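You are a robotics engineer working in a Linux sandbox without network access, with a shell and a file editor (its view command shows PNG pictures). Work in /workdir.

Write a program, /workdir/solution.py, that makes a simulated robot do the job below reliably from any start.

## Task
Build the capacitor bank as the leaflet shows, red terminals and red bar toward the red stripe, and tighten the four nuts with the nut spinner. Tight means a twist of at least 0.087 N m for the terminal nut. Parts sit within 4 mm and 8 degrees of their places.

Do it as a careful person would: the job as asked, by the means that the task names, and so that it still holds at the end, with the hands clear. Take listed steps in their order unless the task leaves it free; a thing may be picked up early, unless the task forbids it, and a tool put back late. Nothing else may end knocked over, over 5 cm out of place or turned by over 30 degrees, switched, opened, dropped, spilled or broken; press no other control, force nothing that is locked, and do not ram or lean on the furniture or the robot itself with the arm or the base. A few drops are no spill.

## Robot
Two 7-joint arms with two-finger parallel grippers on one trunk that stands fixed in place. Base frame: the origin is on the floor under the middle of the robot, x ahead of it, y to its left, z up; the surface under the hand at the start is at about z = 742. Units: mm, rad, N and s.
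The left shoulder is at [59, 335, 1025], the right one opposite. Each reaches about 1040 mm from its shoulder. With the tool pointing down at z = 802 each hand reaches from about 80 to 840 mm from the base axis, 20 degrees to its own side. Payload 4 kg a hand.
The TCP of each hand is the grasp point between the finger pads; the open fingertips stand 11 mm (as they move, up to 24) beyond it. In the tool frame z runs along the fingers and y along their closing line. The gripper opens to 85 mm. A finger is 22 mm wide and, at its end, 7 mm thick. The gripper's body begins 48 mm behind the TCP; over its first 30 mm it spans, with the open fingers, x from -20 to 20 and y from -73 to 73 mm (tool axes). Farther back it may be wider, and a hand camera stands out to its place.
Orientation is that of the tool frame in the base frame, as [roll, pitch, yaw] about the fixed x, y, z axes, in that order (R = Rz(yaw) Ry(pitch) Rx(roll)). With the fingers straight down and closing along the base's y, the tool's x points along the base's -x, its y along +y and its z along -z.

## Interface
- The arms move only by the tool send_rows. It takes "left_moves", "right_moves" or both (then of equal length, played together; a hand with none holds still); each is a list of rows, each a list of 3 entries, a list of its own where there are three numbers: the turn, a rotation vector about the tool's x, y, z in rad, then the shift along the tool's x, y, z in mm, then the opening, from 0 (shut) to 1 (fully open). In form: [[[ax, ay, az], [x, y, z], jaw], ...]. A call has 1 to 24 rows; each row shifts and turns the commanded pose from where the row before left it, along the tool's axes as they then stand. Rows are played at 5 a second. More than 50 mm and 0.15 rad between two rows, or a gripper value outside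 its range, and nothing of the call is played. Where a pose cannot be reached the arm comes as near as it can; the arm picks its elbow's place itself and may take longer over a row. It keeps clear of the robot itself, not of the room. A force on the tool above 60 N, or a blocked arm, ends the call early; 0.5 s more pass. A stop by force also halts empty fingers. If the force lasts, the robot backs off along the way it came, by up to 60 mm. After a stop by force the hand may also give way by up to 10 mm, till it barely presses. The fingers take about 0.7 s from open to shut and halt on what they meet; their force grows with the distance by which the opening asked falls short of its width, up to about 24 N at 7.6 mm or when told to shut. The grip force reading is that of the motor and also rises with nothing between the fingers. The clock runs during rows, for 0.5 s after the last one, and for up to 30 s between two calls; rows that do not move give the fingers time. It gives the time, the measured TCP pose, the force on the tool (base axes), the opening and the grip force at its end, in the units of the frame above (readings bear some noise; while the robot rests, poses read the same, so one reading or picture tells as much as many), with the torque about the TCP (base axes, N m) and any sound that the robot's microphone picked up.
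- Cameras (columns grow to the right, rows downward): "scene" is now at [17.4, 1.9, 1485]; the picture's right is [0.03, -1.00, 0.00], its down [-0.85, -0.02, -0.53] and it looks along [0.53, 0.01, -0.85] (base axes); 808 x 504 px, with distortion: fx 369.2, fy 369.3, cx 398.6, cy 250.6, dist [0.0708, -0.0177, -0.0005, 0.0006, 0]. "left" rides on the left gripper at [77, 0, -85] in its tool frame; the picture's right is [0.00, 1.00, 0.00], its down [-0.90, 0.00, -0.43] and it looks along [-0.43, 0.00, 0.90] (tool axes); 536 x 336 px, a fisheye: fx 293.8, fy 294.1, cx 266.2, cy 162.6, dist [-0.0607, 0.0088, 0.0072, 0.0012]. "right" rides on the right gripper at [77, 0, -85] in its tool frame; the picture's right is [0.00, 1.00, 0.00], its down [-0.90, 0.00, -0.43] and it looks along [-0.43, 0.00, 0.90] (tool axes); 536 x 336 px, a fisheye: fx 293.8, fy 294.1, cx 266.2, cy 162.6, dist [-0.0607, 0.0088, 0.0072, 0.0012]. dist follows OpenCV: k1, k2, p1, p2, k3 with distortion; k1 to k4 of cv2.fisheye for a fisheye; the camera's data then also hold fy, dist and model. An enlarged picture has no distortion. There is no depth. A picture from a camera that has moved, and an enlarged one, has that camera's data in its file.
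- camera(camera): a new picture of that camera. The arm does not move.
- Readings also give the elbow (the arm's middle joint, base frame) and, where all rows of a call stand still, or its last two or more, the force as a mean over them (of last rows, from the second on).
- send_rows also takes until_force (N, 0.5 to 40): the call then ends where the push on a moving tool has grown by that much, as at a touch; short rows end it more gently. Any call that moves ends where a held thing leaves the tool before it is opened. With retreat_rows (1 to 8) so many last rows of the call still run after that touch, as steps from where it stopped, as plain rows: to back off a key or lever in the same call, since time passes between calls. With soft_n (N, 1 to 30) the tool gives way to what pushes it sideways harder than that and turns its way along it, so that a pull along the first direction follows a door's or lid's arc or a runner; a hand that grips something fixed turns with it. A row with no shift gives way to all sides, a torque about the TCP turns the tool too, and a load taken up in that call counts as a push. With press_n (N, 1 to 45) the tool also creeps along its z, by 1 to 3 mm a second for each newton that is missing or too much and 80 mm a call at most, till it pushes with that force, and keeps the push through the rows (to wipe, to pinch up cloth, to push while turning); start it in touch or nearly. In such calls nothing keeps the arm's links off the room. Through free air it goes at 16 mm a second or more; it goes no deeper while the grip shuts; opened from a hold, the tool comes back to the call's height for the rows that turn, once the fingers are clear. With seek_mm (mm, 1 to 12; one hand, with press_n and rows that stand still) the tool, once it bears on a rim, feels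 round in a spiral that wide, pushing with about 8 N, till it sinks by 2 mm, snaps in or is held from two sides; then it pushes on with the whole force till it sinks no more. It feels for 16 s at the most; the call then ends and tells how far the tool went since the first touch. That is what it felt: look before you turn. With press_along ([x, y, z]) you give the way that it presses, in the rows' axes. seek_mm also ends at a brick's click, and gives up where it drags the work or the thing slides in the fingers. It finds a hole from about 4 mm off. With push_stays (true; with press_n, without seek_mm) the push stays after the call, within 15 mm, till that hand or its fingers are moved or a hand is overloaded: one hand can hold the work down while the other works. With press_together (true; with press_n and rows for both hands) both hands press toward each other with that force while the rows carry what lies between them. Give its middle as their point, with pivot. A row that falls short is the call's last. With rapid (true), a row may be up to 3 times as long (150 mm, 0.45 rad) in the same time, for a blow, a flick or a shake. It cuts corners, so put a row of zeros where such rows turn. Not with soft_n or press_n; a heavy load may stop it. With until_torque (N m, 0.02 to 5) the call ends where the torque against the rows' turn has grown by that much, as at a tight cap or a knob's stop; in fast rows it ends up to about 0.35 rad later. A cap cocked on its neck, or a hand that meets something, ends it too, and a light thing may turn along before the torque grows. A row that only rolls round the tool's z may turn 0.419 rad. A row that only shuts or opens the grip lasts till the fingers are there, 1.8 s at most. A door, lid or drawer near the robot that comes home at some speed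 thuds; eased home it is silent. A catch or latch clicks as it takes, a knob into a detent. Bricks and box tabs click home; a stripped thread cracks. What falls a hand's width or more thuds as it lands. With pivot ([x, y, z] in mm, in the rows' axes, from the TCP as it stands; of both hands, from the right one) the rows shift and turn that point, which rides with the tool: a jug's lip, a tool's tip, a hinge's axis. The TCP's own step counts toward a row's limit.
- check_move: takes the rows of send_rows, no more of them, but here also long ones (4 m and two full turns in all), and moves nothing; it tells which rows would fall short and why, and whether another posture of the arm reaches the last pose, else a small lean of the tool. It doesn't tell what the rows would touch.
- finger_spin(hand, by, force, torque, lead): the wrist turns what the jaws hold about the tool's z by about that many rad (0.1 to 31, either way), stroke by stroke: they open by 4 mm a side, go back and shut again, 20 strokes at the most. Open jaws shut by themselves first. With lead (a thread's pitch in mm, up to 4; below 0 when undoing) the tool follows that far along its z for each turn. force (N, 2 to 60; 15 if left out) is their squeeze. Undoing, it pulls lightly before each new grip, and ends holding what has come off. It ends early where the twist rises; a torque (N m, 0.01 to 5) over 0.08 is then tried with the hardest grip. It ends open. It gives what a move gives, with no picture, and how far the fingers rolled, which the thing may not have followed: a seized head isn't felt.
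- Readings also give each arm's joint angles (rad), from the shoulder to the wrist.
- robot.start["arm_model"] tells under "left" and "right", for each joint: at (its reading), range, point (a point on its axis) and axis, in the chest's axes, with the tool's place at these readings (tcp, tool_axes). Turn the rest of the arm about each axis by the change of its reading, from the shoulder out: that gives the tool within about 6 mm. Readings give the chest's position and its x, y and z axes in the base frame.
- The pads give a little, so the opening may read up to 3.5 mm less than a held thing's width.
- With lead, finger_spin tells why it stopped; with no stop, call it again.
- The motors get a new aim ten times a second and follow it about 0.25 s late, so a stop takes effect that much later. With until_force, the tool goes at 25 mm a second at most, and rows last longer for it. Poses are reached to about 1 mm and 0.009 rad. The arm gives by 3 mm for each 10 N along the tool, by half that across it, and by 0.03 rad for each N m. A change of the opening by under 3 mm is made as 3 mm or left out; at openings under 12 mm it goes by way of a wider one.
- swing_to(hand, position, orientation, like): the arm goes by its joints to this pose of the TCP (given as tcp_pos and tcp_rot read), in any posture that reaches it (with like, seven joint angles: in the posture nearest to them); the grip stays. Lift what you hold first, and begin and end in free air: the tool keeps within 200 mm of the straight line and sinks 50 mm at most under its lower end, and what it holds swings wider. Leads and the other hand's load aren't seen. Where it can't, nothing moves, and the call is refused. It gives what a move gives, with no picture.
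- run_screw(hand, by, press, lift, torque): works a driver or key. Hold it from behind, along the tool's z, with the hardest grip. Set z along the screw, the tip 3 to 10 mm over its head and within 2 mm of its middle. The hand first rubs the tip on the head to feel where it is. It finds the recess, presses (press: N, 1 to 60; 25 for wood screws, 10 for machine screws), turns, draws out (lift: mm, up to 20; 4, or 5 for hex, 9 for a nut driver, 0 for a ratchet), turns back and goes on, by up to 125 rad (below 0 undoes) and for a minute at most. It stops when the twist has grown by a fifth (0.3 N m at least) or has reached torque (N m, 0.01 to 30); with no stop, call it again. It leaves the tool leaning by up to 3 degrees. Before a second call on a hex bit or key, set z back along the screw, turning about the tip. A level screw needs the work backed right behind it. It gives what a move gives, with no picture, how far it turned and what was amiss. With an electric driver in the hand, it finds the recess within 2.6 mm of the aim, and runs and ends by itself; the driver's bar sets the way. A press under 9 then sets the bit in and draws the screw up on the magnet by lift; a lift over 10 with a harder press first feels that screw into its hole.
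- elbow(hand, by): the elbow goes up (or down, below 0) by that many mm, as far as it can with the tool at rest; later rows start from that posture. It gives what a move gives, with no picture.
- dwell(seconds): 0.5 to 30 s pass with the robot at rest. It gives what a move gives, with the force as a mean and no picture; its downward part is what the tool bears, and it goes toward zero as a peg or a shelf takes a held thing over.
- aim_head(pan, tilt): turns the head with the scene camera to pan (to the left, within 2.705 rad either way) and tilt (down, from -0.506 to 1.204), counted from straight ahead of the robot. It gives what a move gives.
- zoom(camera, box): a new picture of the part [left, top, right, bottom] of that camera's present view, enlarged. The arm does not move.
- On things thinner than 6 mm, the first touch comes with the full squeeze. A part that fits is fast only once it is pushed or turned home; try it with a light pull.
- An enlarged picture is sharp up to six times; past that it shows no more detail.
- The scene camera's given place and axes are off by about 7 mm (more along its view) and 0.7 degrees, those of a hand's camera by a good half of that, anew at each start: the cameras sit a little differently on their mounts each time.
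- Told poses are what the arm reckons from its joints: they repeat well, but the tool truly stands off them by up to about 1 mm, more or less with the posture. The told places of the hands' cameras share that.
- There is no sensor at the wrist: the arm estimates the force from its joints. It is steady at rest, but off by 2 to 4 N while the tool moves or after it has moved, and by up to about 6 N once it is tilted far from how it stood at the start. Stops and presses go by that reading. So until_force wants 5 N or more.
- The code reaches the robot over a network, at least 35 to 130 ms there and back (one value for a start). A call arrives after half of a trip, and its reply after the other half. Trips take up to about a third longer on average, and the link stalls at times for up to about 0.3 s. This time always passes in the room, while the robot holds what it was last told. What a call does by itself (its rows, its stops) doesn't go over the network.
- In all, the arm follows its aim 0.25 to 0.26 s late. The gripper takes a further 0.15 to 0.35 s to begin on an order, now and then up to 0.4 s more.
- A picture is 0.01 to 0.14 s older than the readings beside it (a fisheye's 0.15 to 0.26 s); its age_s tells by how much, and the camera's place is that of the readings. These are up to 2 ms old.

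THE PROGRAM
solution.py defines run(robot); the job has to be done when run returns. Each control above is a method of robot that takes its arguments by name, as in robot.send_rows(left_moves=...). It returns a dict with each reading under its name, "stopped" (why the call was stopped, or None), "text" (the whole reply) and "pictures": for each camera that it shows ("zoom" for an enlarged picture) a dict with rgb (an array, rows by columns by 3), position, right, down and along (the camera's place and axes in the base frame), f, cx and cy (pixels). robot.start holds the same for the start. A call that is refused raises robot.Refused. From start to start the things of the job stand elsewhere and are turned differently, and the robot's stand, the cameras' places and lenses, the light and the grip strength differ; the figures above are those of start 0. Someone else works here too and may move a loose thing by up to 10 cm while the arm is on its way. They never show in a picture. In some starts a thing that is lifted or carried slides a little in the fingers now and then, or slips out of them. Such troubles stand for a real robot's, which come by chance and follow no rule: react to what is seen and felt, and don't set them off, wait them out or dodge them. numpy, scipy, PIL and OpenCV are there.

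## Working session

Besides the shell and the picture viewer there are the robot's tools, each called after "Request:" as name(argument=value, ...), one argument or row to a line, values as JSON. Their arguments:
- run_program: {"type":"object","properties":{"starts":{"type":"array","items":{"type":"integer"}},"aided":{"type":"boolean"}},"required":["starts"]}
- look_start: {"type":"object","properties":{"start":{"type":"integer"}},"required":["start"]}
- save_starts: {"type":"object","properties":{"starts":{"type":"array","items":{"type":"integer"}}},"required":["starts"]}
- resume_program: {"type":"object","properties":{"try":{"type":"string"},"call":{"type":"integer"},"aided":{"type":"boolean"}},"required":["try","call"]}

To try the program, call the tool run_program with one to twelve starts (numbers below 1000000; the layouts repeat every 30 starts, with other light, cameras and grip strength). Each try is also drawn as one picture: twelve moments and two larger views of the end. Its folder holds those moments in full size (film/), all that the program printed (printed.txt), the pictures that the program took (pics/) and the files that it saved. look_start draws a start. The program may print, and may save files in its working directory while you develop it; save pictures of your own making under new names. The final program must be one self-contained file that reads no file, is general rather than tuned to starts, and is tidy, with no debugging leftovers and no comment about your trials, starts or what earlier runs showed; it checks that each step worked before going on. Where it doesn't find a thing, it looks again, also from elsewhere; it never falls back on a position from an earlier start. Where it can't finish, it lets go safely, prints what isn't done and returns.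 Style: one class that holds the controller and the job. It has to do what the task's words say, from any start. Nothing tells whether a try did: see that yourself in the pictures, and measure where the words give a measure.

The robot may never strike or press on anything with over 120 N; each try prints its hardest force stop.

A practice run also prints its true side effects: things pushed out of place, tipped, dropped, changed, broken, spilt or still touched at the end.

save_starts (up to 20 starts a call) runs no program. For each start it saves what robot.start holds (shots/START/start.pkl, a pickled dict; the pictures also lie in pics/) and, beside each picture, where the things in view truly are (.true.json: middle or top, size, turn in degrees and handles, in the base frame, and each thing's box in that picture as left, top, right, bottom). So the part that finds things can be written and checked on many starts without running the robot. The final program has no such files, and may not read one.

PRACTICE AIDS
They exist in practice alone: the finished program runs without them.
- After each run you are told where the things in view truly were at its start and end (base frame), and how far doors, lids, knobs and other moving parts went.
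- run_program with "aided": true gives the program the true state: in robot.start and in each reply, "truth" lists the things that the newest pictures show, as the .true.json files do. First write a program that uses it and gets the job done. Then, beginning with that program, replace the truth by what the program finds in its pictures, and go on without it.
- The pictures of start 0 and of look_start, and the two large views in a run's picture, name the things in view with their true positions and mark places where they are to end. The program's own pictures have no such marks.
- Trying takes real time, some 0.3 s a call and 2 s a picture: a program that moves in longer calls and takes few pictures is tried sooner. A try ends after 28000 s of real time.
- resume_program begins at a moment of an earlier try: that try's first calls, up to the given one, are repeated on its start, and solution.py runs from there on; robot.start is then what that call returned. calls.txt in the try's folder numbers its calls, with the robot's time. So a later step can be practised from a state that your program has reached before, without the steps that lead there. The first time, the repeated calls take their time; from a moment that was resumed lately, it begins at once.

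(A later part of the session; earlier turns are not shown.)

```bash
cd /workdir; cat mk.sh pr.sh; cat dev/hook.py dev/x7.py dev/x6.py dev/t.py dev/mock.py dev/lay.py
```

```text
#!/bin/bash
cd /workdir; cat src/main.py dev/hook.py dev/$1.py > solution.py; rm -rf dev/tickets; mkdir dev/tickets; python3 -m py_compile solution.py && date
#!/bin/bash
# compact log: best fit per picture
awk '/ fit /{k=$1 $3; if(k!=last && last!="") print keep; last=k; keep=$0; next} {if(last!=""){print keep; last=""}} /=> \[\]$/{next} {print}' /workdir/runs/$1*/printed.txt | sed -E "s/swing_to \{.*\} =>/swing_to =>/; s/; the commanded pose is now the measured one//; s/ \| -?0.0 -?0.0 / | /g" | cut -c1-${2:-230}


import pickle,time,traceback,os,glob,sys
np.set_printoptions(precision=2,suppress=True,linewidth=220)
T0=real();LIMIT=6600
import warnings;warnings.simplefilter('ignore')
class Spy:
    def __init__(s,r,n=0): s._r=r;s.start=r.start;s.Refused=r.Refused;s.n=n;s.t=0
    def __getattr__(s,k):
        f=getattr(s._r,k)
        def g(**a):
            if real()-T0>LIMIT: raise SystemError('real-time limit of the trial')
            r=f(**a);s.last=r;s.n+=1;s.t=r.get('t',s.t)
            if not QUIET and ((r.get('stopped') and 'until_force' not in a and 'until_torque' not in a) or k in('finger_spin','run_screw') or any(x in a for x in('seek_mm',))):
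                print(f'   [{s.n}] {k}',{x:y for x,y in a.items() if 'moves' not in x},'=>',[l for l in r['text'].split('\n') if not l.startswith(('left','right','t:','chest','head'))])
            return r
        return g
def P6(T): return '(%.1f %.1f %.1f | %.1f %.1f %.1f)'%(*T[:3,3],*np.degrees(Rotation.from_matrix(T[:3,:3]).as_euler('xyz')))
def overlay(v,kind,pose,blockers=(),sc=2):
    P,px,n,c=Builder.find_edges(v,kind,pose,0.7,list(blockers)+v.get('gripper',[]))
    im=cv2.resize(np.clip(v['rgb'][...,::-1]*100,0,255).astype(np.uint8),None,fx=sc,fy=sc,interpolation=cv2.INTER_CUBIC)
    u=project(v,place(pose,P));m=abs(((u-px)*n).sum(1))
    for a,cc,mm in zip(u,c,m): cv2.circle(im,tuple(int(x) for x in np.round((a+.5)*sc-.5)),2,(0,255,0) if cc>.3 and mm<.45 else (255,0,255),-1)
    return cv2.resize(im,None,fx=1/sc,fy=1/sc,interpolation=cv2.INTER_AREA)
def slim(v): return {k:(x.astype(np.float16) if k=='rgb' else x) for k,x in v.items() if k not in('maps','smooth')}
_fit=Builder.fit
def fit(self,views,kind,guess,spread,spans=(4,2,1,.7),blockers=(),camera_spread=(0,)*6,axes=None):
    r=_fit(self,views,kind,guess,spread,spans,blockers,camera_spread,axes);n=self.robot.n
    who=sys._getframe(1).f_code.co_name
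    if r[1]>BEST.get(f'f{n:04d}_{kind.replace(" ","")}',-1)+.02: print(f'   [{n}] fit {kind} q={r[1]:.2f} {P6(r[0])} d={P6(inv(guess)@r[0])}'+(f' mount {P6(r[2])}' if any(camera_spread) else ''))
    tag=f'f{n:04d}_{kind.replace(" ","")}'
    if r[1]<=BEST.get(tag,-1): return r
    BEST[tag]=r[1]
    v=dict(views[-1],camera=views[-1]['camera']@r[2])
    cv2.imwrite(tag+'.jpg',overlay(v,kind,r[0],blockers))
    if SAVEFITS and (r[1]<.75 or any(camera_spread)): pickle.dump(([slim(v) for v in views],kind,guess,spread,spans,blockers,camera_spread,r,axes),open(tag+'.pkl','wb'))
    return r
Builder.fit=fit
def trace(name):
    f=getattr(Builder,name)
    def g(self,*a,**k):
        d=lambda x:P6(x) if isinstance(x,np.ndarray) and x.shape==(4,4) else '%.2f'%x if isinstance(x,float) else '['+', '.join(map(d,x))+']' if isinstance(x,(tuple,list)) else str(x)
        r=f(self,*a,**k)
        if name=='lower' and sys._getframe(1).f_code.co_name=='stroke': return r
        h=a[0] if a and isinstance(a[0],str) and a[0] in HANDS else None
        if name=='plan': a=a[:1]
        if name=='attempt': a=(a[0].__name__,)+a[1:]
        print(f'[{self.robot.n} t{self.robot.t:.0f} r{real()-T0:.0f}] {name}',*[d(x) for x in a if not isinstance(x,dict)],'->',d(r),*(['F',self.readings[h+'_force'],'w',self.readings[h+'_width']] if h and name in('lower','grip') else [P6(self.held[h][1]),*([place(self.held[h][1],(134.3,0,0))] if self.held[h][0]=='spinner' else [])] if name=='check_hold' and r else []))
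        return r
    setattr(Builder,name,g)
for _n in('survey','sight','calibrate','plan','pick','lower','grip','check_hold','let_go','insert','install','start_nut','put_down','take_spinner','tighten','return_spinner','straighten','hand_over','sees','fetch','attempt'):
    if hasattr(Builder,_n): trace(_n)
BEST={};SAVEFITS=True;QUIET=False
def mark(b,tag=''):
    b.call('dwell',seconds=.5)
    d={k:v for k,v in b.__dict__.items() if k not in('robot','readings')}
    if d.get('overview'): d['overview']=slim(d['overview'])
    pickle.dump(d,open(f'state{b.robot.n}.pkl','wb'));print(f'=== MARK {tag} call {b.robot.n} t {b.robot.t}')
def begin(robot,resume=None):
    if robot.start['t']<1: return Builder(Spy(robot))
    run_,n=resume
    b=Builder.__new__(Builder);b.__dict__.update(pickle.load(open(glob.glob(f'/workdir/runs/{run_}*/state{n}.pkl')[0],'rb')))
    if b.overview: b.overview['rgb']=b.overview['rgb'].astype(np.float32)
    b.robot=Spy(robot,n);b.readings=robot.start;return b
def snap(b,cam,tag,point=None,radius=60):
    v=b.look(cam,point,radius) if cam in HANDS else b.zoom('scene',point)
    cv2.imwrite(f's{b.robot.n:04d}_{tag}.png',np.clip(v['rgb'][...,::-1]*100,0,255).astype(np.uint8));pickle.dump(slim(v),open(f's{b.robot.n:04d}_{tag}.pkl','wb'));return v
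def scenebox(b,P,w=70):
    u=project(b.overview,P);L=b.lens['scene'];c=(u-b.overview['centre'])/b.overview['f'];c=c*(1+.07*(c@c))*L['f']+[L['cx'],L['cy']]
    return [c[0]-w,c[1]-w*.62,c[0]+w,c[1]+w*.62]
def st(b,h,tag,ref=np.eye(4)):
    r=b.readings;print(f'[{b.robot.n} t{b.robot.t:.0f}] {tag}',P6(inv(ref)@b.tool(h)),'F',r[h+'_force'],'T',r[h+'_wrist_torque'],'w',r[h+'_width'],'q',r[h+'_joint angles'])
def truth(b,word='nut'):
    t=b.robot.last.get('truth') if hasattr(b.robot,'last') else None
    if isinstance(t,dict): t=t.get('things',t)
    if t: print('      truth',[(x['name'][-8:],x.get('centre'),x.get('yaw')) for x in t if any(w in x['name'] for w in word.split('|'))])
def ticket():
    for i in range(99):
        try: os.close(os.open(f'/workdir/dev/tickets/{i}',os.O_CREAT|os.O_EXCL));return i
        except FileExistsError: pass
def tr(b):
    t=b.readings.get('truth') or [];t=t.get('things',t) if isinstance(t,dict) else t
    sh={'capacitor clamp plate':'P','brown stud capacitor':'C','cream insulating barrier':'B','red bus bar':'r','blue bus bar':'b','terminal nut':'n','nut spinner':'s'}
    return ' '.join('%s(%d,%d,%d|%d)'%(sh[x['name']],*x['centre'],x.get('yaw',0)) for x in t if x['name'] in sh and (x['name']!='terminal nut' or x['centre'][2]>800))
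def said(b): return [l[:60] for l in b.readings['text'].split('\n') if not l.startswith(('left','right','t:','chest','head'))]
_stroke=Builder.stroke
def stroke(self,hand,start,tip,wobble,idle):
    log=[];play=self.play
    def spy(h,poses,**o):
        s=play(h,poses,**o);r=self.readings;z=(place(self.tool(h),tip)-place(start,tip))
        if o.get('press_n')==15: log.append('%.2f'%(self.twist(h)-np.mean(idle)))
        elif o: log.append('%s(%.1f %.1f %.1f)%s'%('L' if 'until_force' in o else 'T',*z,'@%.2f!'%((yaw_of(start)-yaw_of(self.tool(h))+.3)%(2*np.pi)-.3) if s and 'press_n' in o else ''))
        return s
    self.play=spy
    try: r=_stroke(self,hand,start,tip,wobble,idle)
    finally:
        del self.play
        print(f'[{self.robot.n} t{self.robot.t:.0f} r{real()-T0:.0f}] stroke w{wobble}',*log,'idle %.2f'%np.mean(idle),'elbow',self.readings[hand+'_elbow'],tr(self))
    return r
Builder.stroke=stroke

_attempt=Builder.attempt
def attempt(self,step,*a):
    r=_attempt(self,step,*a);mark(self,step.__name__+' '+' '.join(a));return r
Builder.attempt=attempt
def run(robot):
    print('began at',T0)
    try: begin(robot).work()
    except Exception: traceback.print_exc(file=sys.stdout)
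def run(robot):
    b=begin(robot,('012',371));h='left';b.bank=b.things['plate'];b.tight=[];b.homes={'spinner':b.things['spinner']}
    for k in('stud 1','stud 2'): b.things.pop(k,None)
    try:
        T=b.tool(h)@frame(turn=(0,0,-.25));b.play(h,[lifted(T,z) for z in(1,4,8,12,20,30)])
        b.tighten(h,'1');print(tr(b))
        b.return_spinner(h);mark(b,'returned')
        for n in '34': b.start_nut(n);print(tr(b))
        for c in CAPACITORS: b.straighten(c);print(tr(b))
    except Exception: traceback.print_exc(file=sys.stdout)
import sys,pickle,glob,numpy as np,cv2,time
sys.path[:0]=['/workdir','/workdir/src']
from mont import mont
from main import *
np.set_printoptions(precision=2,suppress=True,linewidth=200)
def logs(pat='00[78]*'):
    return {f.split('/')[-2]:pickle.load(open(f,'rb')) for f in sorted(glob.glob(f'/workdir/runs/{pat}/log.pkl'))}
KN={'capacitor clamp plate':'plate','brown stud capacitor':'capacitor','cream insulating barrier':'barrier','red bus bar':'red bar','blue bus bar':'blue bar','wooden peg holder':'holder','nut spinner':'spinner','capacitor bank leaflet':'leaflet','terminal nut':'nut'}
def blank():
    b=Builder.__new__(Builder);b.gain={};b.correction={};return b
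def bal(v):
    v=dict(v)
    if v['rgb'].dtype==np.uint8: v['rgb']=blank().balanced('x',v['rgb'])
    return v
def truepose(t):
    k=KN[t['name']];T=flat(*t['centre'][:2],t['foot_top_z'][0],np.radians(t['yaw']))
    if k=='leaflet': T=T@flat(0,-96,0)
    if k=='spinner': T=T@flat(-19.5,0,14.5)
    return T
def show(v): return np.clip(v['rgb'][...,::-1]*100,0,255).astype(np.uint8)
def rdtool(rd,h): return frame(rd[h+'_tcp_pos'],Rotation.from_euler('xyz',rd[h+'_tcp_rot']).as_rotvec())
def overlay(v,kind,pose,blockers=(),sc=2,crop=True):
    P,px,n,c=Builder.find_edges(v,kind,pose,0.7,list(blockers)+v.get('gripper',[]))
    im=cv2.resize(show(v),None,fx=sc,fy=sc,interpolation=cv2.INTER_CUBIC);u=project(v,place(pose,P))
    m=abs(((u-px)*n).sum(1))
    for a,cc,mm in zip(u,c,m): cv2.circle(im,tuple(int(x) for x in np.round((a+.5)*sc-.5)),1+(sc>1),(0,255,0) if cc>.3 and mm<.45 else (255,0,255),-1)
    if crop and len(u):
        c=(u.min(0)+u.max(0))/2*sc;h=(u.max(0)-u.min(0)).max()*sc/2+25
        im=cv2.getRectSubPix(im,(int(2*h),int(2*h)),tuple(map(float,c)));im=cv2.resize(im,(400,400),interpolation=cv2.INTER_AREA)
    return im
def ld(run,name):
    a=list(pickle.load(open(sorted(glob.glob(f'/workdir/runs/{run}*/{name}*.pkl'))[0],'rb')))
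    for v in a[0]: v['rgb']=v['rgb'].astype(np.float32)
    return a
def lds(run,name):
    v=pickle.load(open(sorted(glob.glob(f'/workdir/runs/{run}*/{name}*.pkl'))[0],'rb'));v['rgb']=v['rgb'].astype(np.float32);return v
def P6(T): return '(%.2f %.2f %.2f | %.2f %.2f %.2f)'%(*T[:3,3],*np.degrees(Rotation.from_matrix(T[:3,:3]).as_euler('xyz')))
from t import *
import main
class Refused(Exception): pass
class R:
    Refused=Refused
    def __init__(s):
        s.T={'left':downward(478,259,1083,np.pi),'right':downward(440,-135,1050,np.pi)};s.w={h:85. for h in HANDS};s.n=0;s.tw=0;s.b=None;s.start=s.rd();s.start['pictures']={}
    def rd(s,stop=None):
        s.n+=1;r={'stopped':stop}
        for h in HANDS:
            r[h+'_tcp_pos']=s.T[h][:3,3]+np.random.randn(3)*.1;r[h+'_tcp_rot']=Rotation.from_matrix(s.T[h][:3,:3]).as_euler('xyz');r[h+'_width']=s.w[h];r[h+'_wrist_torque']=[0,0,s.tw]
        return r
    def send_rows(s,left_moves=None,right_moves=None,**o):
        h,rows=('left',left_moves) if left_moves else('right',right_moves);assert 1<=len(rows)<=24
        stop=None;s.tw=s.tw+.015 if o.get('press_n')==15 else 0
        for i,(a,t,j) in enumerate(rows):
            assert norm(t)<=50 and 0<=j<=1 and(norm(a)<=.15 or norm(a[:2])<1e-6 and norm(a)<.419),(a,t)
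            s.T[h]=s.T[h]@frame(t,a)
            if j>0: s.w[h]=j*85
            elif s.w[h]>getattr(s,'cw'+h,0)+3 or getattr(s,'o'+h,1)>0: s.w[h]=s.width(h);setattr(s,'cw'+h,s.w[h])
            setattr(s,'o'+h,j)
            if 'until_torque' in o and i==8 and np.random.rand()<.3: stop='torque';break
        return s.rd(stop)
    def width(s,h):
        P=s.T[h][:3,3]
        if P[2]>1000: return 29.3 if P[2]>1060 else 27.2
        return GRIPS[kind_of(min((n for n in s.b.things if kind_of(n) in GRIPS),key=lambda n:norm((s.b.things[n]@grasp_on(kind_of(n),0))[:3,3]-P)))][1]
    def swing_to(s,hand,position,orientation,like):
        s.T[hand]=frame(position,Rotation.from_euler('xyz',orientation).as_rotvec());return s.rd()
    def dwell(s,seconds): return s.rd()
    def aim_head(s,**a): return s.rd()
W={'plate':flat(435,51,742,-1.62),'holder':flat(551,106,742,-1.38),'spinner':flat(486,-267,742,.2)@lying('spinner'),'barrier':flat(400,-120,742,1),'red bar':flat(560,-60,742,2),'blue bar':flat(330,200,742,2),'capacitor 1':flat(320,-30,742,0),'capacitor 2':flat(500,250,742,1),'leaflet':flat(700,0,742,-1.57)}
class B(Builder):
    def survey(s):
        for n in s.loose(): s.note(n,s.things.get(n,W[n]))
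    def sight(s,h,n,p): s.use(h);s.travel(h,s.above(h,p,CRUISE,0));return True
    def look(s,*a): return {}
    def fit(s,v,k,g,*a,**kw): return g,.9,np.eye(4)
    def measure(s,h,n,v,slack=2):
        if n=='nut 1' and len(s.tight)==4 and not hasattr(s,'x'): s.x=1;s.things[n]=frame((0,2,0))@s.things[n];s.back=1
        elif n=='nut 1' and getattr(s,'back',0): s.back=0;s.things[n]=frame((0,-2,0))@s.things[n];print('straightened')
        return True
r=R();b=r.b=B(r);b.work();print(r.n,b.tight,b.mounted)
import json,numpy as np
SH={'L':np.array([59,335.]),'R':np.array([59,-335.])}
short={'capacitor clamp plate':'plate','brown stud capacitor':'cap','cream insulating barrier':'barr','red bus bar':'red','blue bus bar':'blue','wooden peg holder':'hold','nut spinner':'spin','capacitor bank leaflet':'leaf'}
def things(s): return json.load(open(f'/workdir/shots/{s}/pics/000_scene.true.json'))['things']
if __name__=='__main__':
  for s in range(15):
    o=[]
    for t in things(s):
        if t['name'] in short:
            c=np.array(t['centre'][:2]);o.append(f"{short[t['name']]}({c[0]:.0f},{c[1]:.0f},{t['yaw']:.0f})L{np.linalg.norm(c-SH['L']):.0f}R{np.linalg.norm(c-SH['R']):.0f}")
    print(s,' '.join(o))
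```

```bash
cd /workdir; cat dev/x8.py; cd dev; python3 lay.py; ls ../runs/018_start61 | head -50; ls ../runs/018_start61 | wc -l; df -h /workdir; cat ../shots/0/*.true.json 2>/dev/null | head -5; ls ../shots/0 ../shots/0/pics
```

```text
def run(robot):
    b=begin(robot);rng=np.random.default_rng(int(abs(robot.start['left_tcp_pos'][0])*10))
    def truthlist():
        t=b.robot.last.get('truth') or [];return t.get('things',t) if isinstance(t,dict) else t
    def record(h,name,P,tag):
        out=[]
        for k,(shift,z,roll,rad) in enumerate((((0,0,0),CRUISE,rng.uniform(-2,2),200),((rng.uniform(-30,30),rng.uniform(-30,30),0),880,rng.uniform(-2.5,2.5),130))):
            b.opening[h]=85;b.travel(h,b.above(h,P+shift,z,roll));b.move(h,b.above(h,P+shift,z,roll));v=b.look(h,np.r_[P[:2],TABLE],rad);T=truthlist();out.append((slim(v),T))
            cv2.imwrite(f'd{b.robot.n:04d}_{tag}.jpg',np.clip(v['rgb'][...,::-1]*100,0,255).astype(np.uint8))
        word={'barrier':'barrier','red bar':'red bus','blue bar':'blue bus','nut':'terminal nut','spinner':'spinner'}.get(name,'stud capacitor')
        c=[t for t in T if word in t['name']]
        if c:
            t=min(c,key=lambda t:norm(np.array(t['centre'][:2])-P[:2])+(1000 if name=='nut' and t['centre'][2]>757 else 0));print('LANDED',tag,name,P[:2].round(),{k:x for k,x in t.items() if k in('centre','yaw','foot_top_z','size')})
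        else: t=None;print('LANDED',tag,name,'not in view')
        pickle.dump((name,P,out,b.level[h],dict(b.things)),open(f'd{b.robot.n:04d}_{tag}.pkl','wb'))
        return t
    try:
        b.survey();b.find('plate','left')
        for name in('nut','nut','nut','barrier','red bar','blue bar','capacitor 1','capacitor 2'):
            for mode in('natural','tilted'):
                if name=='nut' and mode=='tilted': break
                try:
                    h=b.find(name);ease,h2,grasp,_=b.plan(name,[b.things[name]],['left'])
                    if ease<=0: print('skip',name);break
                    if h!='left': b.find(name,'left')
                    h='left'
                    if not b.pick(h,name,grasp): break
                    T=b.tool(h);P=T[:3,3].copy()
                    if mode=='natural':
                        z=rng.uniform(870,950);b.move(h,b.above(h,P,z,b.roll(h,T)))
                    else:
                        P=b.free_places(name)[rng.integers(4)][:3,3];b.travel(h,b.above(h,P,900,rng.uniform(-1.5,1.5)));s=rng.choice([-1,1])
                        b.move(h,b.above(h,P,880,b.roll(h,b.tool(h)))@frame(turn=(s*1.25,0,0) if 'cap' not in name else (0,1.0,0)))
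                    n,hold=b.held.pop(h);P=(b.tool(h)@hold)[:3,3];b.grip(h,min(85,GRIPS[kind_of(name)][1]+(4 if mode=='natural' else 40)));b.call('dwell',seconds=1.5);b.things.pop(name,None)
                    b.move(h,b.above(h,b.tool(h)[:3,3],CRUISE,b.roll(h,downward(*b.tool(h)[:3,3],np.arctan2(b.tool(h)[1,1],b.tool(h)[0,1])+np.pi/2))))
                    t=record(h,name,P,mode+'_'+name.replace(' ',''))
                    if name!='nut':
                        if t is None or abs(t['foot_top_z'][1]-t['foot_top_z'][0]-top_of(kind_of(name)))>3: break
                        b.things[name]=flat(*t['centre'][:2],TABLE)
                except (RuntimeError,robot.Refused) as e:
                    print('Trouble',e);b.held.clear();b.things.pop(name,None);b.grip('left',85);break
            if name!='nut': b.things.pop(name,None)
        b.survey();pickle.dump((slim(b.overview),truthlist()),open('overview.pkl','wb'))
    except Exception: traceback.print_exc(file=sys.stdout)
0 plate(458,44,-27)L494R550 cap(624,276,128)L568R832 cap(430,-85,20)L560R447 barr(557,-91,-140)L655R555 red(663,118,105)L642R755 blue(368,235,-158)L325R648 spin(492,-218,10)L702R449 hold(579,70,-90)L584R659 leaf(806,117,-86)L778R873
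1 plate(405,76,-100)L432R537 cap(432,217,10)L391R666 cap(265,259,57)L220R629 barr(484,313,-86)L426R775 red(277,156,65)L282R537 blue(324,-80,133)L492R368 hold(558,3,-84)L599R603 spin(495,-202,-7)L692R456 leaf(744,23,-86)L753R773
2 plate(399,156,94)L384R597 cap(575,232,165)L526R767 cap(361,316,-159)L303R718 barr(275,126,67)L301R509 red(418,-23,11)L507R476 blue(490,-67,96)L589R508 spin(334,-73,0)L492R380 hold(525,85,-95)L529R627 leaf(754,146,-84)L720R845
3 plate(543,170,159)L511R699 cap(338,-101,-147)L518R364 cap(367,200,-5)L336R617 barr(578,-192,168)L740R538 red(436,-162,81)L624R415 blue(336,-18,-165)L449R421 hold(468,-16,-75)L539R519 spin(389,-275,4)L694R335 leaf(794,10,-95)L804R812
4 plate(446,252,-111)L396R703 cap(325,103,-77)L353R512 cap(352,-97,126)L522R377 barr(446,-158,90)L627R426 red(578,-66,123)L656R585 blue(260,-126,91)L503R290 spin(421,-260,-5)L696R370 hold(484,-16,-91)L551R531 leaf(759,32,-89)L763R790
5 plate(401,-86,-76)L542R423 cap(557,9,-108)L595R605 cap(516,-113,-12)L640R508 barr(595,-201,-14)L758R552 red(529,118,172)L518R653 blue(379,-341,112)L748R320 spin(564,-356,9)L856R505 hold(634,16,-94)L658R674 leaf(857,28,-90)L855R877
6 plate(400,38,-179)L452R505 cap(272,-121,-65)L503R302 cap(264,2,-46)L391R394 barr(468,-121,84)L613R462 red(309,-191,161)L582R289 blue(403,-165,-77)L607R384 spin(344,-274,11)L672R291 hold(551,-10,-102)L601R590 leaf(740,-6,-100)L762R756
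7 plate(369,132,-5)L371R561 cap(429,-34,99)L523R477 cap(560,133,-15)L540R686 barr(553,-172,-51)L708R520 red(407,-160,-65)L605R390 blue(334,-137,76)L546R339 spin(516,-293,-2)L777R459 hold(606,-16,-64)L650R633 leaf(797,-76,-86)L845R782
8 plate(314,-8,23)L427R415 cap(312,232,-40)L273R621 cap(453,26,89)L501R534 barr(467,-140,-104)L626R452 red(435,180,145)L407R638 blue(587,-49,125)L653R600 spin(427,-228,-3)L673R383 hold(563,131,-52)L544R686 leaf(763,-25,-90)L791R769
9 plate(454,-51,-92)L552R486 cap(550,109,-114)L541R662 cap(545,210,54)L502R730 barr(538,-216,121)L730R494 red(445,-208,-123)L666R406 blue(346,-120,-4)L538R359 spin(422,-323,-4)L751R363 hold(598,-23,-86)L647R623 leaf(808,-116,-88)L874R780
10 plate(439,-58,91)L547R470 cap(508,130,25)L494R646 cap(341,-89,-98)L509R374 barr(618,-70,-99)L690R619 red(366,221,-98)L327R635 blue(613,74,122)L612R689 spin(501,-252,16)L735R450 hold(549,-4,-91)L596R591 leaf(793,95,-97)L772R851
11 plate(476,-17,-94)L546R524 cap(480,173,164)L451R660 cap(650,72,152)L647R718 barr(363,-222,-13)L635R324 red(693,-32,83)L733R703 blue(358,-41,-92)L480R419 spin(555,-195,17)L726R515 hold(577,-50,-90)L645R591 leaf(828,-115,-88)L891R800
12 plate(415,-80,-90)L547R438 cap(298,2,115)L410R413 cap(466,107,81)L467R601 barr(436,-241,-77)L688R389 red(488,-117,-94)L623R481 blue(269,-162,40)L540R272 hold(545,-58,-88)L625R559 spin(451,-367,6)L804R393 leaf(698,-187,-86)L825R656
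13 plate(434,52,-93)L470R539 cap(418,186,77)L389R633 cap(463,-147,-149)L629R446 barr(293,33,124)L382R436 red(586,-70,146)L665R590 blue(396,-147,79)L588R386 spin(506,-262,13)L746R453 hold(551,106,-79)L543R661 leaf(756,58,-94)L750R800
14 plate(315,117,-131)L336R519 cap(430,-215,70)L663R390 cap(473,54,-154)L500R568 barr(544,-243,19)L755R494 red(297,-150,18)L540R301 blue(468,-99,0)L596R472 hold(576,-50,-111)L645R590 leaf(760,-74,-94)L812R748 spin(354,-350,-9)L746R295
calls.txt
f0010_plate.jpg
f0031_plate.jpg
f0031_plate.pkl
f0037_plate.jpg
f0058_plate.jpg
f0058_plate.pkl
f0063_capacitor.jpg
f0070_capacitor.jpg
f0075_capacitor.jpg
f0083_capacitor.jpg
f0087_plate.jpg
f0092_capacitor.jpg
f0101_capacitor.jpg
f0108_capacitor.jpg
f0113_capacitor.jpg
f0126_plate.jpg
f0134_capacitor.jpg
f0139_capacitor.jpg
f0148_capacitor.jpg
f0152_plate.jpg
f0152_plate.pkl
f0156_plate.jpg
f0156_plate.pkl
f0160_plate.jpg
f0160_plate.pkl
f0164_plate.jpg
f0164_plate.pkl
f0168_plate.jpg
f0168_plate.pkl
f0177_capacitor.jpg
f0187_plate.jpg
f0193_capacitor.jpg
f0199_capacitor.jpg
f0204_capacitor.jpg
f0214_capacitor.jpg
f0218_plate.jpg
f0223_capacitor.jpg
f0231_capacitor.jpg
f0236_barrier.jpg
f0241_barrier.jpg
f0251_barrier.jpg
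f0255_capacitor.jpg
f0257_capacitor.jpg
f0262_barrier.jpg
f0268_barrier.jpg
f0273_redbar.jpg
f0278_redbar.jpg
f0286_redbar.jpg
f0290_barrier.jpg
237
Filesystem      Size  Used Avail Use% Mounted on
/dev/vda        252G  4.1G   78G   6% /
../shots/0:
pics
start.pkl

../shots/0/pics:
000_left.json
000_left.png
000_left.true.json
000_right.json
000_right.png
000_right.true.json
000_scene.json
000_scene.png
000_scene.true.json
```

View /workdir/start0/pics/000_scene.png

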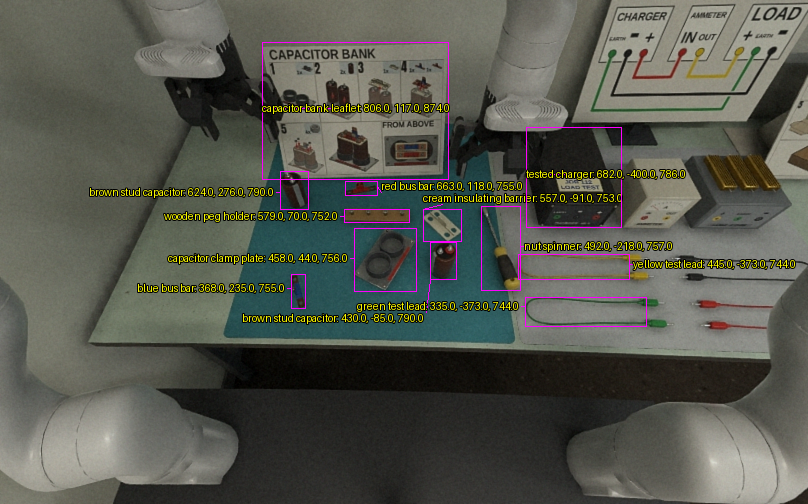

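```bash
cd /workdir; ./pr.sh 018_start61 170 | tail -60; cat mont.py
```

```text
[1010 t1915 r3906] sees left (418.7 101.0 1041.1 | -180.0 0.0 115.9) [nut 3] -> True
   [1014] fit spinner q=0.84 (502.9 86.8 1009.1 | 170.8 89.1 -163.0) d=(0.8 0.1 -1.0 | 0.0 0.8 0.0)
[1014 t1918 r3913] check_hold left -> True (0.1 -1.0 60.8 | -2.3 -89.2 -87.7) [  0.22  -2.96 195.14]
[1021 t1939 r3976] stroke w0.5 L(0.7 -0.3 -2.2) T(-0.6 2.0 -2.9) idle 0.09 elbow [108.0, 77.0, 1358.1] 
[1025 t1957 r4033] stroke w1.0 L(0.5 1.3 -2.5) T(-0.7 -0.2 -3.0) idle 0.08 elbow [109.0, 74.2, 1354.9] 
[1026 t1958 r4037] stroke w1.5 L(-0.5 -0.0 -3.1) idle 0.07 elbow [110.1, 73.1, 1354.0] 
Trouble: row 5 steps farther than a row can; nothing moved
   [1037] fit spinner q=0.87 (422.4 13.7 1029.5 | -176.0 89.3 84.2) d=(0.2 0.1 0.5 | -0.0 -0.1 0.0)
[1037 t1985 r4096] check_hold left -> True (0.2 -0.6 61.1 | -5.7 -89.3 -84.3) [  0.37  -2.15 195.37]
[1039 t1991 r4106] lower right (420.0 0.0 1030.0 | -80.0 90.0 0.0) -> 0.00 F [-1.1, 2.5, -1.2] w 55.9
[1041 t1994 r4111] grip right 0 -> 27.10 F [-1.0, 2.5, -1.2] w 27.1
[1042 t1995 r4114] grip left 56 -> 56.40 F [2.0, -0.6, 0.4] w 56.4
[1043 t1997 r4116] hand_over right (0.0 0.0 13.5 | 180.0 0.0 0.0) 27 -> None
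   [1053] fit spinner q=0.90 (469.3 -200.3 783.6 | 0.1 2.3 -6.5) d=(-0.0 -0.4 -1.5 | -0.0 0.3 0.3)
[1053 t2020 r4157] check_hold right -> True (-0.0 0.4 15.1 | 180.0 -0.3 -0.3) [134.29  -0.33  15.78]
[1055 t2023 r4162] lower right (469.7 -199.2 765.0 | 180.0 1.9 -7.1) 6 -> 2.45 F [-0.4, 3.1, 1.7] w 27.1
[1056 t2024 r4164] grip right 50 -> 49.90 F [-0.6, 3.2, 1.9] w 49.9
[1057 t2026 r4166] let_go right 50 -> None
[1057 t2026 r4166] put_down right (469.2 -199.5 754.9 | 0.0 2.2 -6.8) -> None
[1057 t2026 r4166] return_spinner left -> None
   [1063] fit plate q=0.39 (405.2 72.8 741.2 | -100.9) d=(-2.3 1.7 0.0 | 3.1)
[1063 t2040 r4186] sight left plate [404.  72. 742.] -> False
[1067 t2047 r4196] survey -> None
   [1071] fit plate q=0.81 (405.3 76.0 741.2 | -100.5) d=(1.2 -1.6 0.0 | -4.5)
[1071 t2054 r4206] sight left plate [410.  72. 742.] -> True
   [1075] fit spinner q=0.41 (464.5 -196.7 754.5 | -0.0 2.2 -7.8) d=(-0.8 2.2 -0.0 | 0.2)
[1075 t2060 r4216] sight left spinner [ 474.  -204.   755.3] -> False
[1079 t2068 r4228] survey -> None
   [1083] fit spinner q=0.41 (464.8 -196.8 754.5 | 0.0 2.2 -7.7) d=(-0.3 0.1 -0.0 | 0.3)
[1083 t2077 r4241] sight left spinner [ 474.  -204.   755.3] -> False
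[1087 t2086 r4254] survey -> None
   [1091] fit spinner q=0.44 (464.6 -196.8 754.5 | -0.0 2.2 -7.8) d=(-0.4 0.2 -0.0 | 0.2)
[1091 t2096 r4268] sight left spinner [ 474.  -204.   755.3] -> False
[1095 t2104 r4278] sight left spinner [330. 220. 742.] -> False
[1099 t2108 r4285] sight left spinner [330.  40. 742.] -> False
   [1103] fit spinner q=0.09 (384.9 -208.7 754.5 | 0.0 2.2 -165.1) d=(-0.8 4.1 -0.0 | -1.1)
[1103 t2113 r4293] sight left spinner [ 330. -140.  742.] -> False
   [1109] fit spinner q=0.07 (387.4 -211.2 754.9 | 0.0 2.2 -160.9) d=(-2.2 1.0 -0.1 | -0.9)
[1109 t2126 r4310] sight right spinner [ 330. -320.  742.] -> False
[1115 t2136 r4323] sight left spinner [500. 220. 742.] -> False
[1119 t2140 r4329] sight left spinner [500.  40. 742.] -> False
   [1123] fit spinner q=0.56 (469.6 -197.5 754.5 | 0.0 2.2 -7.2) d=(0.9 -2.4 0.0 | 0.8)
[1123 t2144 r4336] sight left spinner [ 500. -140.  742.] -> True
[1123 t2144 r4336] plan spinner -> [1, right, (0.0 0.0 13.5 | 180.0 0.0 0.0), 0]
   [1129] fit spinner q=0.59 (469.2 -198.4 754.9 | 0.0 2.2 -7.0) d=(2.5 0.5 0.1 | 1.0)
[1129 t2158 r4354] sight right spinner [ 469.59 -197.49  754.45] -> True
   [1134] fit spinner q=0.59 (469.2 -197.9 754.9 | 0.0 2.2 -7.5) d=(-0.0 0.5 -0.0 | -0.5)
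[1138 t2172 r4373] lower right (469.7 -197.9 768.4 | 180.0 2.2 -7.5) -> -0.72 F [-1.9, 2.4, 2.7] w 49.9
[1140 t2174 r4377] grip right 0 -> 27.10 F [-2.5, 2.0, 2.6] w 27.1
   [1145] fit spinner q=0.89 (469.9 -198.4 795.7 | -0.0 2.6 -7.1) d=(-0.0 -0.3 -2.5 | 0.0 0.6 0.4)
[1145 t2178 r4386] check_hold right -> True (-0.0 0.3 16.1 | -180.0 -0.6 -0.4) [134.25  -0.66  17.4 ]
[1145 t2178 r4386] pick right spinner (0.0 0.0 13.5 | 180.0 0.0 0.0) -> True
[1145 t2178 r4386] fetch spinner [(420.0 0.0 1016.5 | -100.0)] [right] -> [right, 0]
   [1146] send_rows {} => ['stopped in row 6 (right hand): the held thing left the tool']
Trouble: the right hand did not arrive (stopped in row 6 (right hand): the held thing left the tool)
[1146 t2180 r4390] attempt tighten_nuts -> False
=== MARK tighten_nuts  call 1147 t 2181.3
[1149 t2188 r4403] attempt clear_hands -> True
=== MARK clear_hands  call 1150 t 2189.6
Not done: tightening the nuts and laying the spinner back; straightening the capacitor 1; straightening the capacitor 2
import sys,cv2,numpy as np
def mont(out,files,cols=2,scale=1.0):
    ims=[cv2.imread(f) if isinstance(f,str) else f for f in files]
    ims=[cv2.resize(i,None,fx=scale,fy=scale,interpolation=cv2.INTER_AREA if scale<1 else cv2.INTER_CUBIC) for i in ims]
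    h=max(i.shape[0] for i in ims);w=max(i.shape[1] for i in ims)
    rows=(len(ims)+cols-1)//cols
    M=np.zeros((rows*h,cols*w,3),np.uint8)
    for k,i in enumerate(ims):
        M[k//cols*h:k//cols*h+i.shape[0],k%cols*w:k%cols*w+i.shape[1]]=i
    cv2.imwrite(out,M)
if __name__=='__main__':
    mont(sys.argv[1],sys.argv[4:],int(sys.argv[2]),float(sys.argv[3]))
```

```bash
cd /workdir; for s in 61 71 72 4; do echo == $s; grep -E "stroke|tighten |check_hold left -> True \(.* (5|6)[0-9]\.[0-9] \|" runs/018_start$s/printed.txt | sed -E 's/elbow.*//' | cut -c1-200 | head -60; done
```

```text
== 61
[653 t1050 r1767] check_hold left -> True (0.0 -0.0 60.0 | -90.0 -90.0 0.0) [  0.   -0.  194.3]
[660 t1078 r1842] stroke w0.5 L(0.8 1.4 4.6) T(-1.4 -1.3 3.8) idle 0.05 
[664 t1095 r1898] stroke w1.0 L(1.0 0.8 4.6) T(0.3 -0.4 3.7) idle 0.02 
[668 t1112 r1946] stroke w1.5 L(0.6 -0.8 4.3) T(1.2 0.3 3.7) idle 0.02 
[676 t1122 r1970] check_hold left -> True (-0.3 -0.9 64.1 | 48.3 -89.2 -138.3) [ -1.66  -2.07 198.41]
[683 t1144 r2037] stroke w0.5 L(0.6 0.9 -0.5) T(-1.2 -0.1 -9.7) idle 0.02 
[687 t1161 r2093] stroke w1.0 L(-0.5 0.0 -1.4) T(0.5 0.5 -9.6) idle 0.01 
[691 t1179 r2146] stroke w1.5 L(0.8 0.6 -5.4) T(0.1 -0.1 -6.0) idle 0.00 
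[699 t1188 r2169] check_hold left -> True (0.4 0.0 58.4 | -85.5 -89.7 -4.5) [  1.16  -0.06 192.74]
[706 t1210 r2229] stroke w0.5 L(0.1 0.9 -2.6) T(-1.1 -0.3 -10.0) idle -0.00 
[710 t1227 r2284] stroke w1.0 L(-0.8 -0.8 -3.3) T(-0.0 0.8 -9.5) idle -0.00 
[714 t1245 r2343] stroke w1.5 L(0.2 -0.9 -3.9) T(0.4 1.2 -9.8) idle -0.01 
[722 t1255 r2367] check_hold left -> True (0.5 -0.0 58.3 | -107.2 -89.6 17.2) [  1.42   0.28 192.55]
[729 t1276 r2433] stroke w0.5 L(0.2 0.1 -4.5) T(-0.4 0.5 -9.8) idle -0.01 
[737 t1292 r2487] stroke w1.0 L(-0.5 0.0 -5.0) T(0.9 0.3 -7.4)@3.66! 0.15 0.06 0.29 0.21 0.19 idle -0.01 
[737 t1292 r2487] tighten left 1 -> None
[745 t1310 r2527] check_hold left -> True (0.4 0.1 58.1 | -114.3 -89.8 24.3) [  0.92   0.3  192.42]
[752 t1331 r2593] stroke w0.5 L(-0.5 0.4 0.0) T(-0.7 -0.0 -9.9) idle 0.08 
[756 t1348 r2651] stroke w1.0 L(0.6 -0.2 -0.2) T(-0.8 -0.0 -9.6) idle 0.04 
[760 t1366 r2708] stroke w1.5 L(-1.3 0.5 -1.0) T(0.8 -0.2 -9.7) idle 0.04 
[768 t1375 r2729] check_hold left -> True (-0.1 0.2 54.6 | 88.4 -89.6 -178.4) [ -0.99   0.16 188.89]
[775 t1396 r2794] stroke w0.5 L(0.7 0.5 -1.7) T(-1.6 -0.4 -9.6) idle 0.03 
[779 t1414 r2851] stroke w1.0 L(-0.2 -0.9 -2.2) T(-0.8 0.0 -9.4) idle 0.02 
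[783 t1431 r2902] stroke w1.5 L(-0.1 0.6 -2.9) T(-0.3 -0.2 -9.4) idle 0.02 
[791 t1440 r2921] check_hold left -> True (0.2 0.2 53.9 | 108.5 -89.8 161.5) [ -0.2    0.28 188.22]
[798 t1461 r2973] stroke w0.5 L(0.3 1.2 -2.8) T(-0.9 -0.7 -3.4) idle 0.02 
[804 t1478 r3037] stroke w1.0 L(-0.2 0.5 -3.8) T(-1.5 -0.4 -8.8)@4.46! 0.15 0.25 0.23 idle 0.02 
[804 t1478 r3037] tighten left 2 -> None
[823 t1523 r3151] stroke w0.5 L(-0.7 0.4 1.0) T(-0.6 -0.0 -8.9) idle 0.07 
[827 t1540 r3209] stroke w1.0 L(0.3 -0.3 -0.0) T(-0.9 -0.3 -9.1) idle 0.01 
[831 t1558 r3262] stroke w1.5 L(0.5 0.9 -3.6) T(0.3 -2.2 -4.1) idle 0.03 
[846 t1590 r3338] stroke w0.5 L(-0.7 0.4 -0.3) T(0.6 -0.7 -1.0) idle 0.01 
[850 t1613 r3405] stroke w1.0 L(0.0 0.2 -0.8) T(-1.2 0.2 -8.3) idle -0.01 
[851 t1615 r3408] stroke w1.5 L(-0.6 -0.7 -1.9) idle -0.01 
[1014 t1918 r3913] check_hold left -> True (0.1 -1.0 60.8 | -2.3 -89.2 -87.7) [  0.22  -2.96 195.14]
[1021 t1939 r3976] stroke w0.5 L(0.7 -0.3 -2.2) T(-0.6 2.0 -2.9) idle 0.09 
[1025 t1957 r4033] stroke w1.0 L(0.5 1.3 -2.5) T(-0.7 -0.2 -3.0) idle 0.08 
[1026 t1958 r4037] stroke w1.5 L(-0.5 -0.0 -3.1) idle 0.07 
[1037 t1985 r4096] check_hold left -> True (0.2 -0.6 61.1 | -5.7 -89.3 -84.3) [  0.37  -2.15 195.37]
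== 71
== 72
== 4
```

```bash
cd /workdir; for d in runs/018_* runs/019_*; do echo == $d; grep -n -B2 "left the tool'" $d/printed.txt | cut -c1-200 | grep -v "^--" ; grep -c "pick .* -> True" $d/printed.txt; done 2>&1 | head -120
```

```text
== runs/018_start2
12
== runs/018_start4
0
== runs/018_start60
15
== runs/018_start61
13
== runs/018_start63
5
== runs/018_start65
9
== runs/018_start71
3
== runs/018_start72
3
== runs/019_start30
9
== runs/019_start31
9
== runs/019_start33
11
== runs/019_start37
10
== runs/019_start38
10
== runs/019_start39
11
== runs/019_start40
9
== runs/019_start43
10
```

```bash
cd /workdir; ls runs/018_start63 | grep -v "^f0" | head -30; tail -5 runs/018_start63/calls.txt; sed -n 1,6p runs/018_start63/calls.txt | cut -c1-300
```

```text
calls.txt
film
film.png
pics
printed.txt
solution.py
state128.pkl
state173.pkl
state310.pkl
state313.pkl
state59.pkl
state93.pkl
309 514.7 s zoom
310 515.8 s dwell
311 519.0 s send_rows
312 520.1 s swing_to
313 521.2 s dwell
1 2.0 s send_rows
2 6.8 s swing_to
3 10.1 s send_rows
4 22.8 s swing_to
5 24.2 s aim_head
6 24.3 s zoom
```

```bash
cd /workdir; for d in runs/018_* runs/019_*; do echo == $d; grep -B1 "left the tool" $d/printed.txt | cut -c1-150 | grep -v "^--" | grep -v Trouble | grep -v "^Not" ; done 2>&1 | head -120
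```

```text
== runs/018_start2
[291 t453 r775] sees left (388.0 185.8 865.4 | 180.0 0.0 124.7) [stud] -> True
   [292] send_rows {} => ['heard: thud', 'stopped in row 4 (left hand): the held thing left the tool; the commanded pose is now the measured one']
== runs/018_start4
== runs/018_start60
[140 t244 r379] fetch barrier [(458.1 44.3 826.4 | 0.0 0.0 -27.5), (458.1 44.3 826.4 | 0.0 0.0 152.5)] -> [left, 0]
   [142] swing_to {'hand': 'left', 'position': [385.99188093861454, 81.44168286023441, 952.0], 'orientation': [3.141592653589793, 0.0, -0.478664393445
== runs/018_start61
[119 t232 r375] grip left 0 -> 49.90 F [1.0, -0.3, 1.5] w 49.9
   [120] send_rows {} => ['stopped in row 4 (left hand): the held thing left the tool; the commanded pose is now the measured one']
[1145 t2178 r4386] fetch spinner [(420.0 0.0 1016.5 | 0.0 0.0 -100.0)] [right] -> [right, 0]
   [1146] send_rows {} => ['stopped in row 6 (right hand): the held thing left the tool; the commanded pose is now the measured one']
== runs/018_start63
[192 t309 r520] fetch red bar [(547.7 180.7 831.0 | 0.0 0.0 158.9)] -> [left, 0]
   [193] send_rows {} => ['stopped in row 5 (left hand): the held thing left the tool; the commanded pose is now the measured one']
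[220 t362 r593] fetch red bar [(547.6 180.8 831.0 | 0.0 0.0 158.8)] -> [left, 0]
   [221] send_rows {} => ['stopped in row 4 (left hand): the held thing left the tool; the commanded pose is now the measured one']
== runs/018_start65
== runs/018_start71
== runs/018_start72
== runs/019_start30
== runs/019_start31
[217 t333 r498] grip left 0 -> 2.50 F [-0.7, 2.0, 2.0] w 2.5
   [218] send_rows {} => ['stopped in row 2 (left hand): the held thing left the tool; the commanded pose is now the measured one']
== runs/019_start33
== runs/019_start37
== runs/019_start38
[180 t269 r416] grip left 0 -> 2.90 F [1.5, -0.1, 0.8] w 2.9
   [181] send_rows {} => ['stopped in row 3 (left hand): the held thing left the tool; the commanded pose is now the measured one']
[324 t476 r770] grip left 0 -> 49.90 F [2.3, 0.8, 0.3] w 49.9
   [325] send_rows {} => ['stopped in row 4 (left hand): the held thing left the tool; the commanded pose is now the measured one']
== runs/019_start39
== runs/019_start40
[271 t421 r700] grip left 0 -> 50.00 F [-1.4, -0.1, -0.2] w 50.0
   [272] send_rows {} => ['stopped in row 4 (left hand): the held thing left the tool; the commanded pose is now the measured one']
== runs/019_start43
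```

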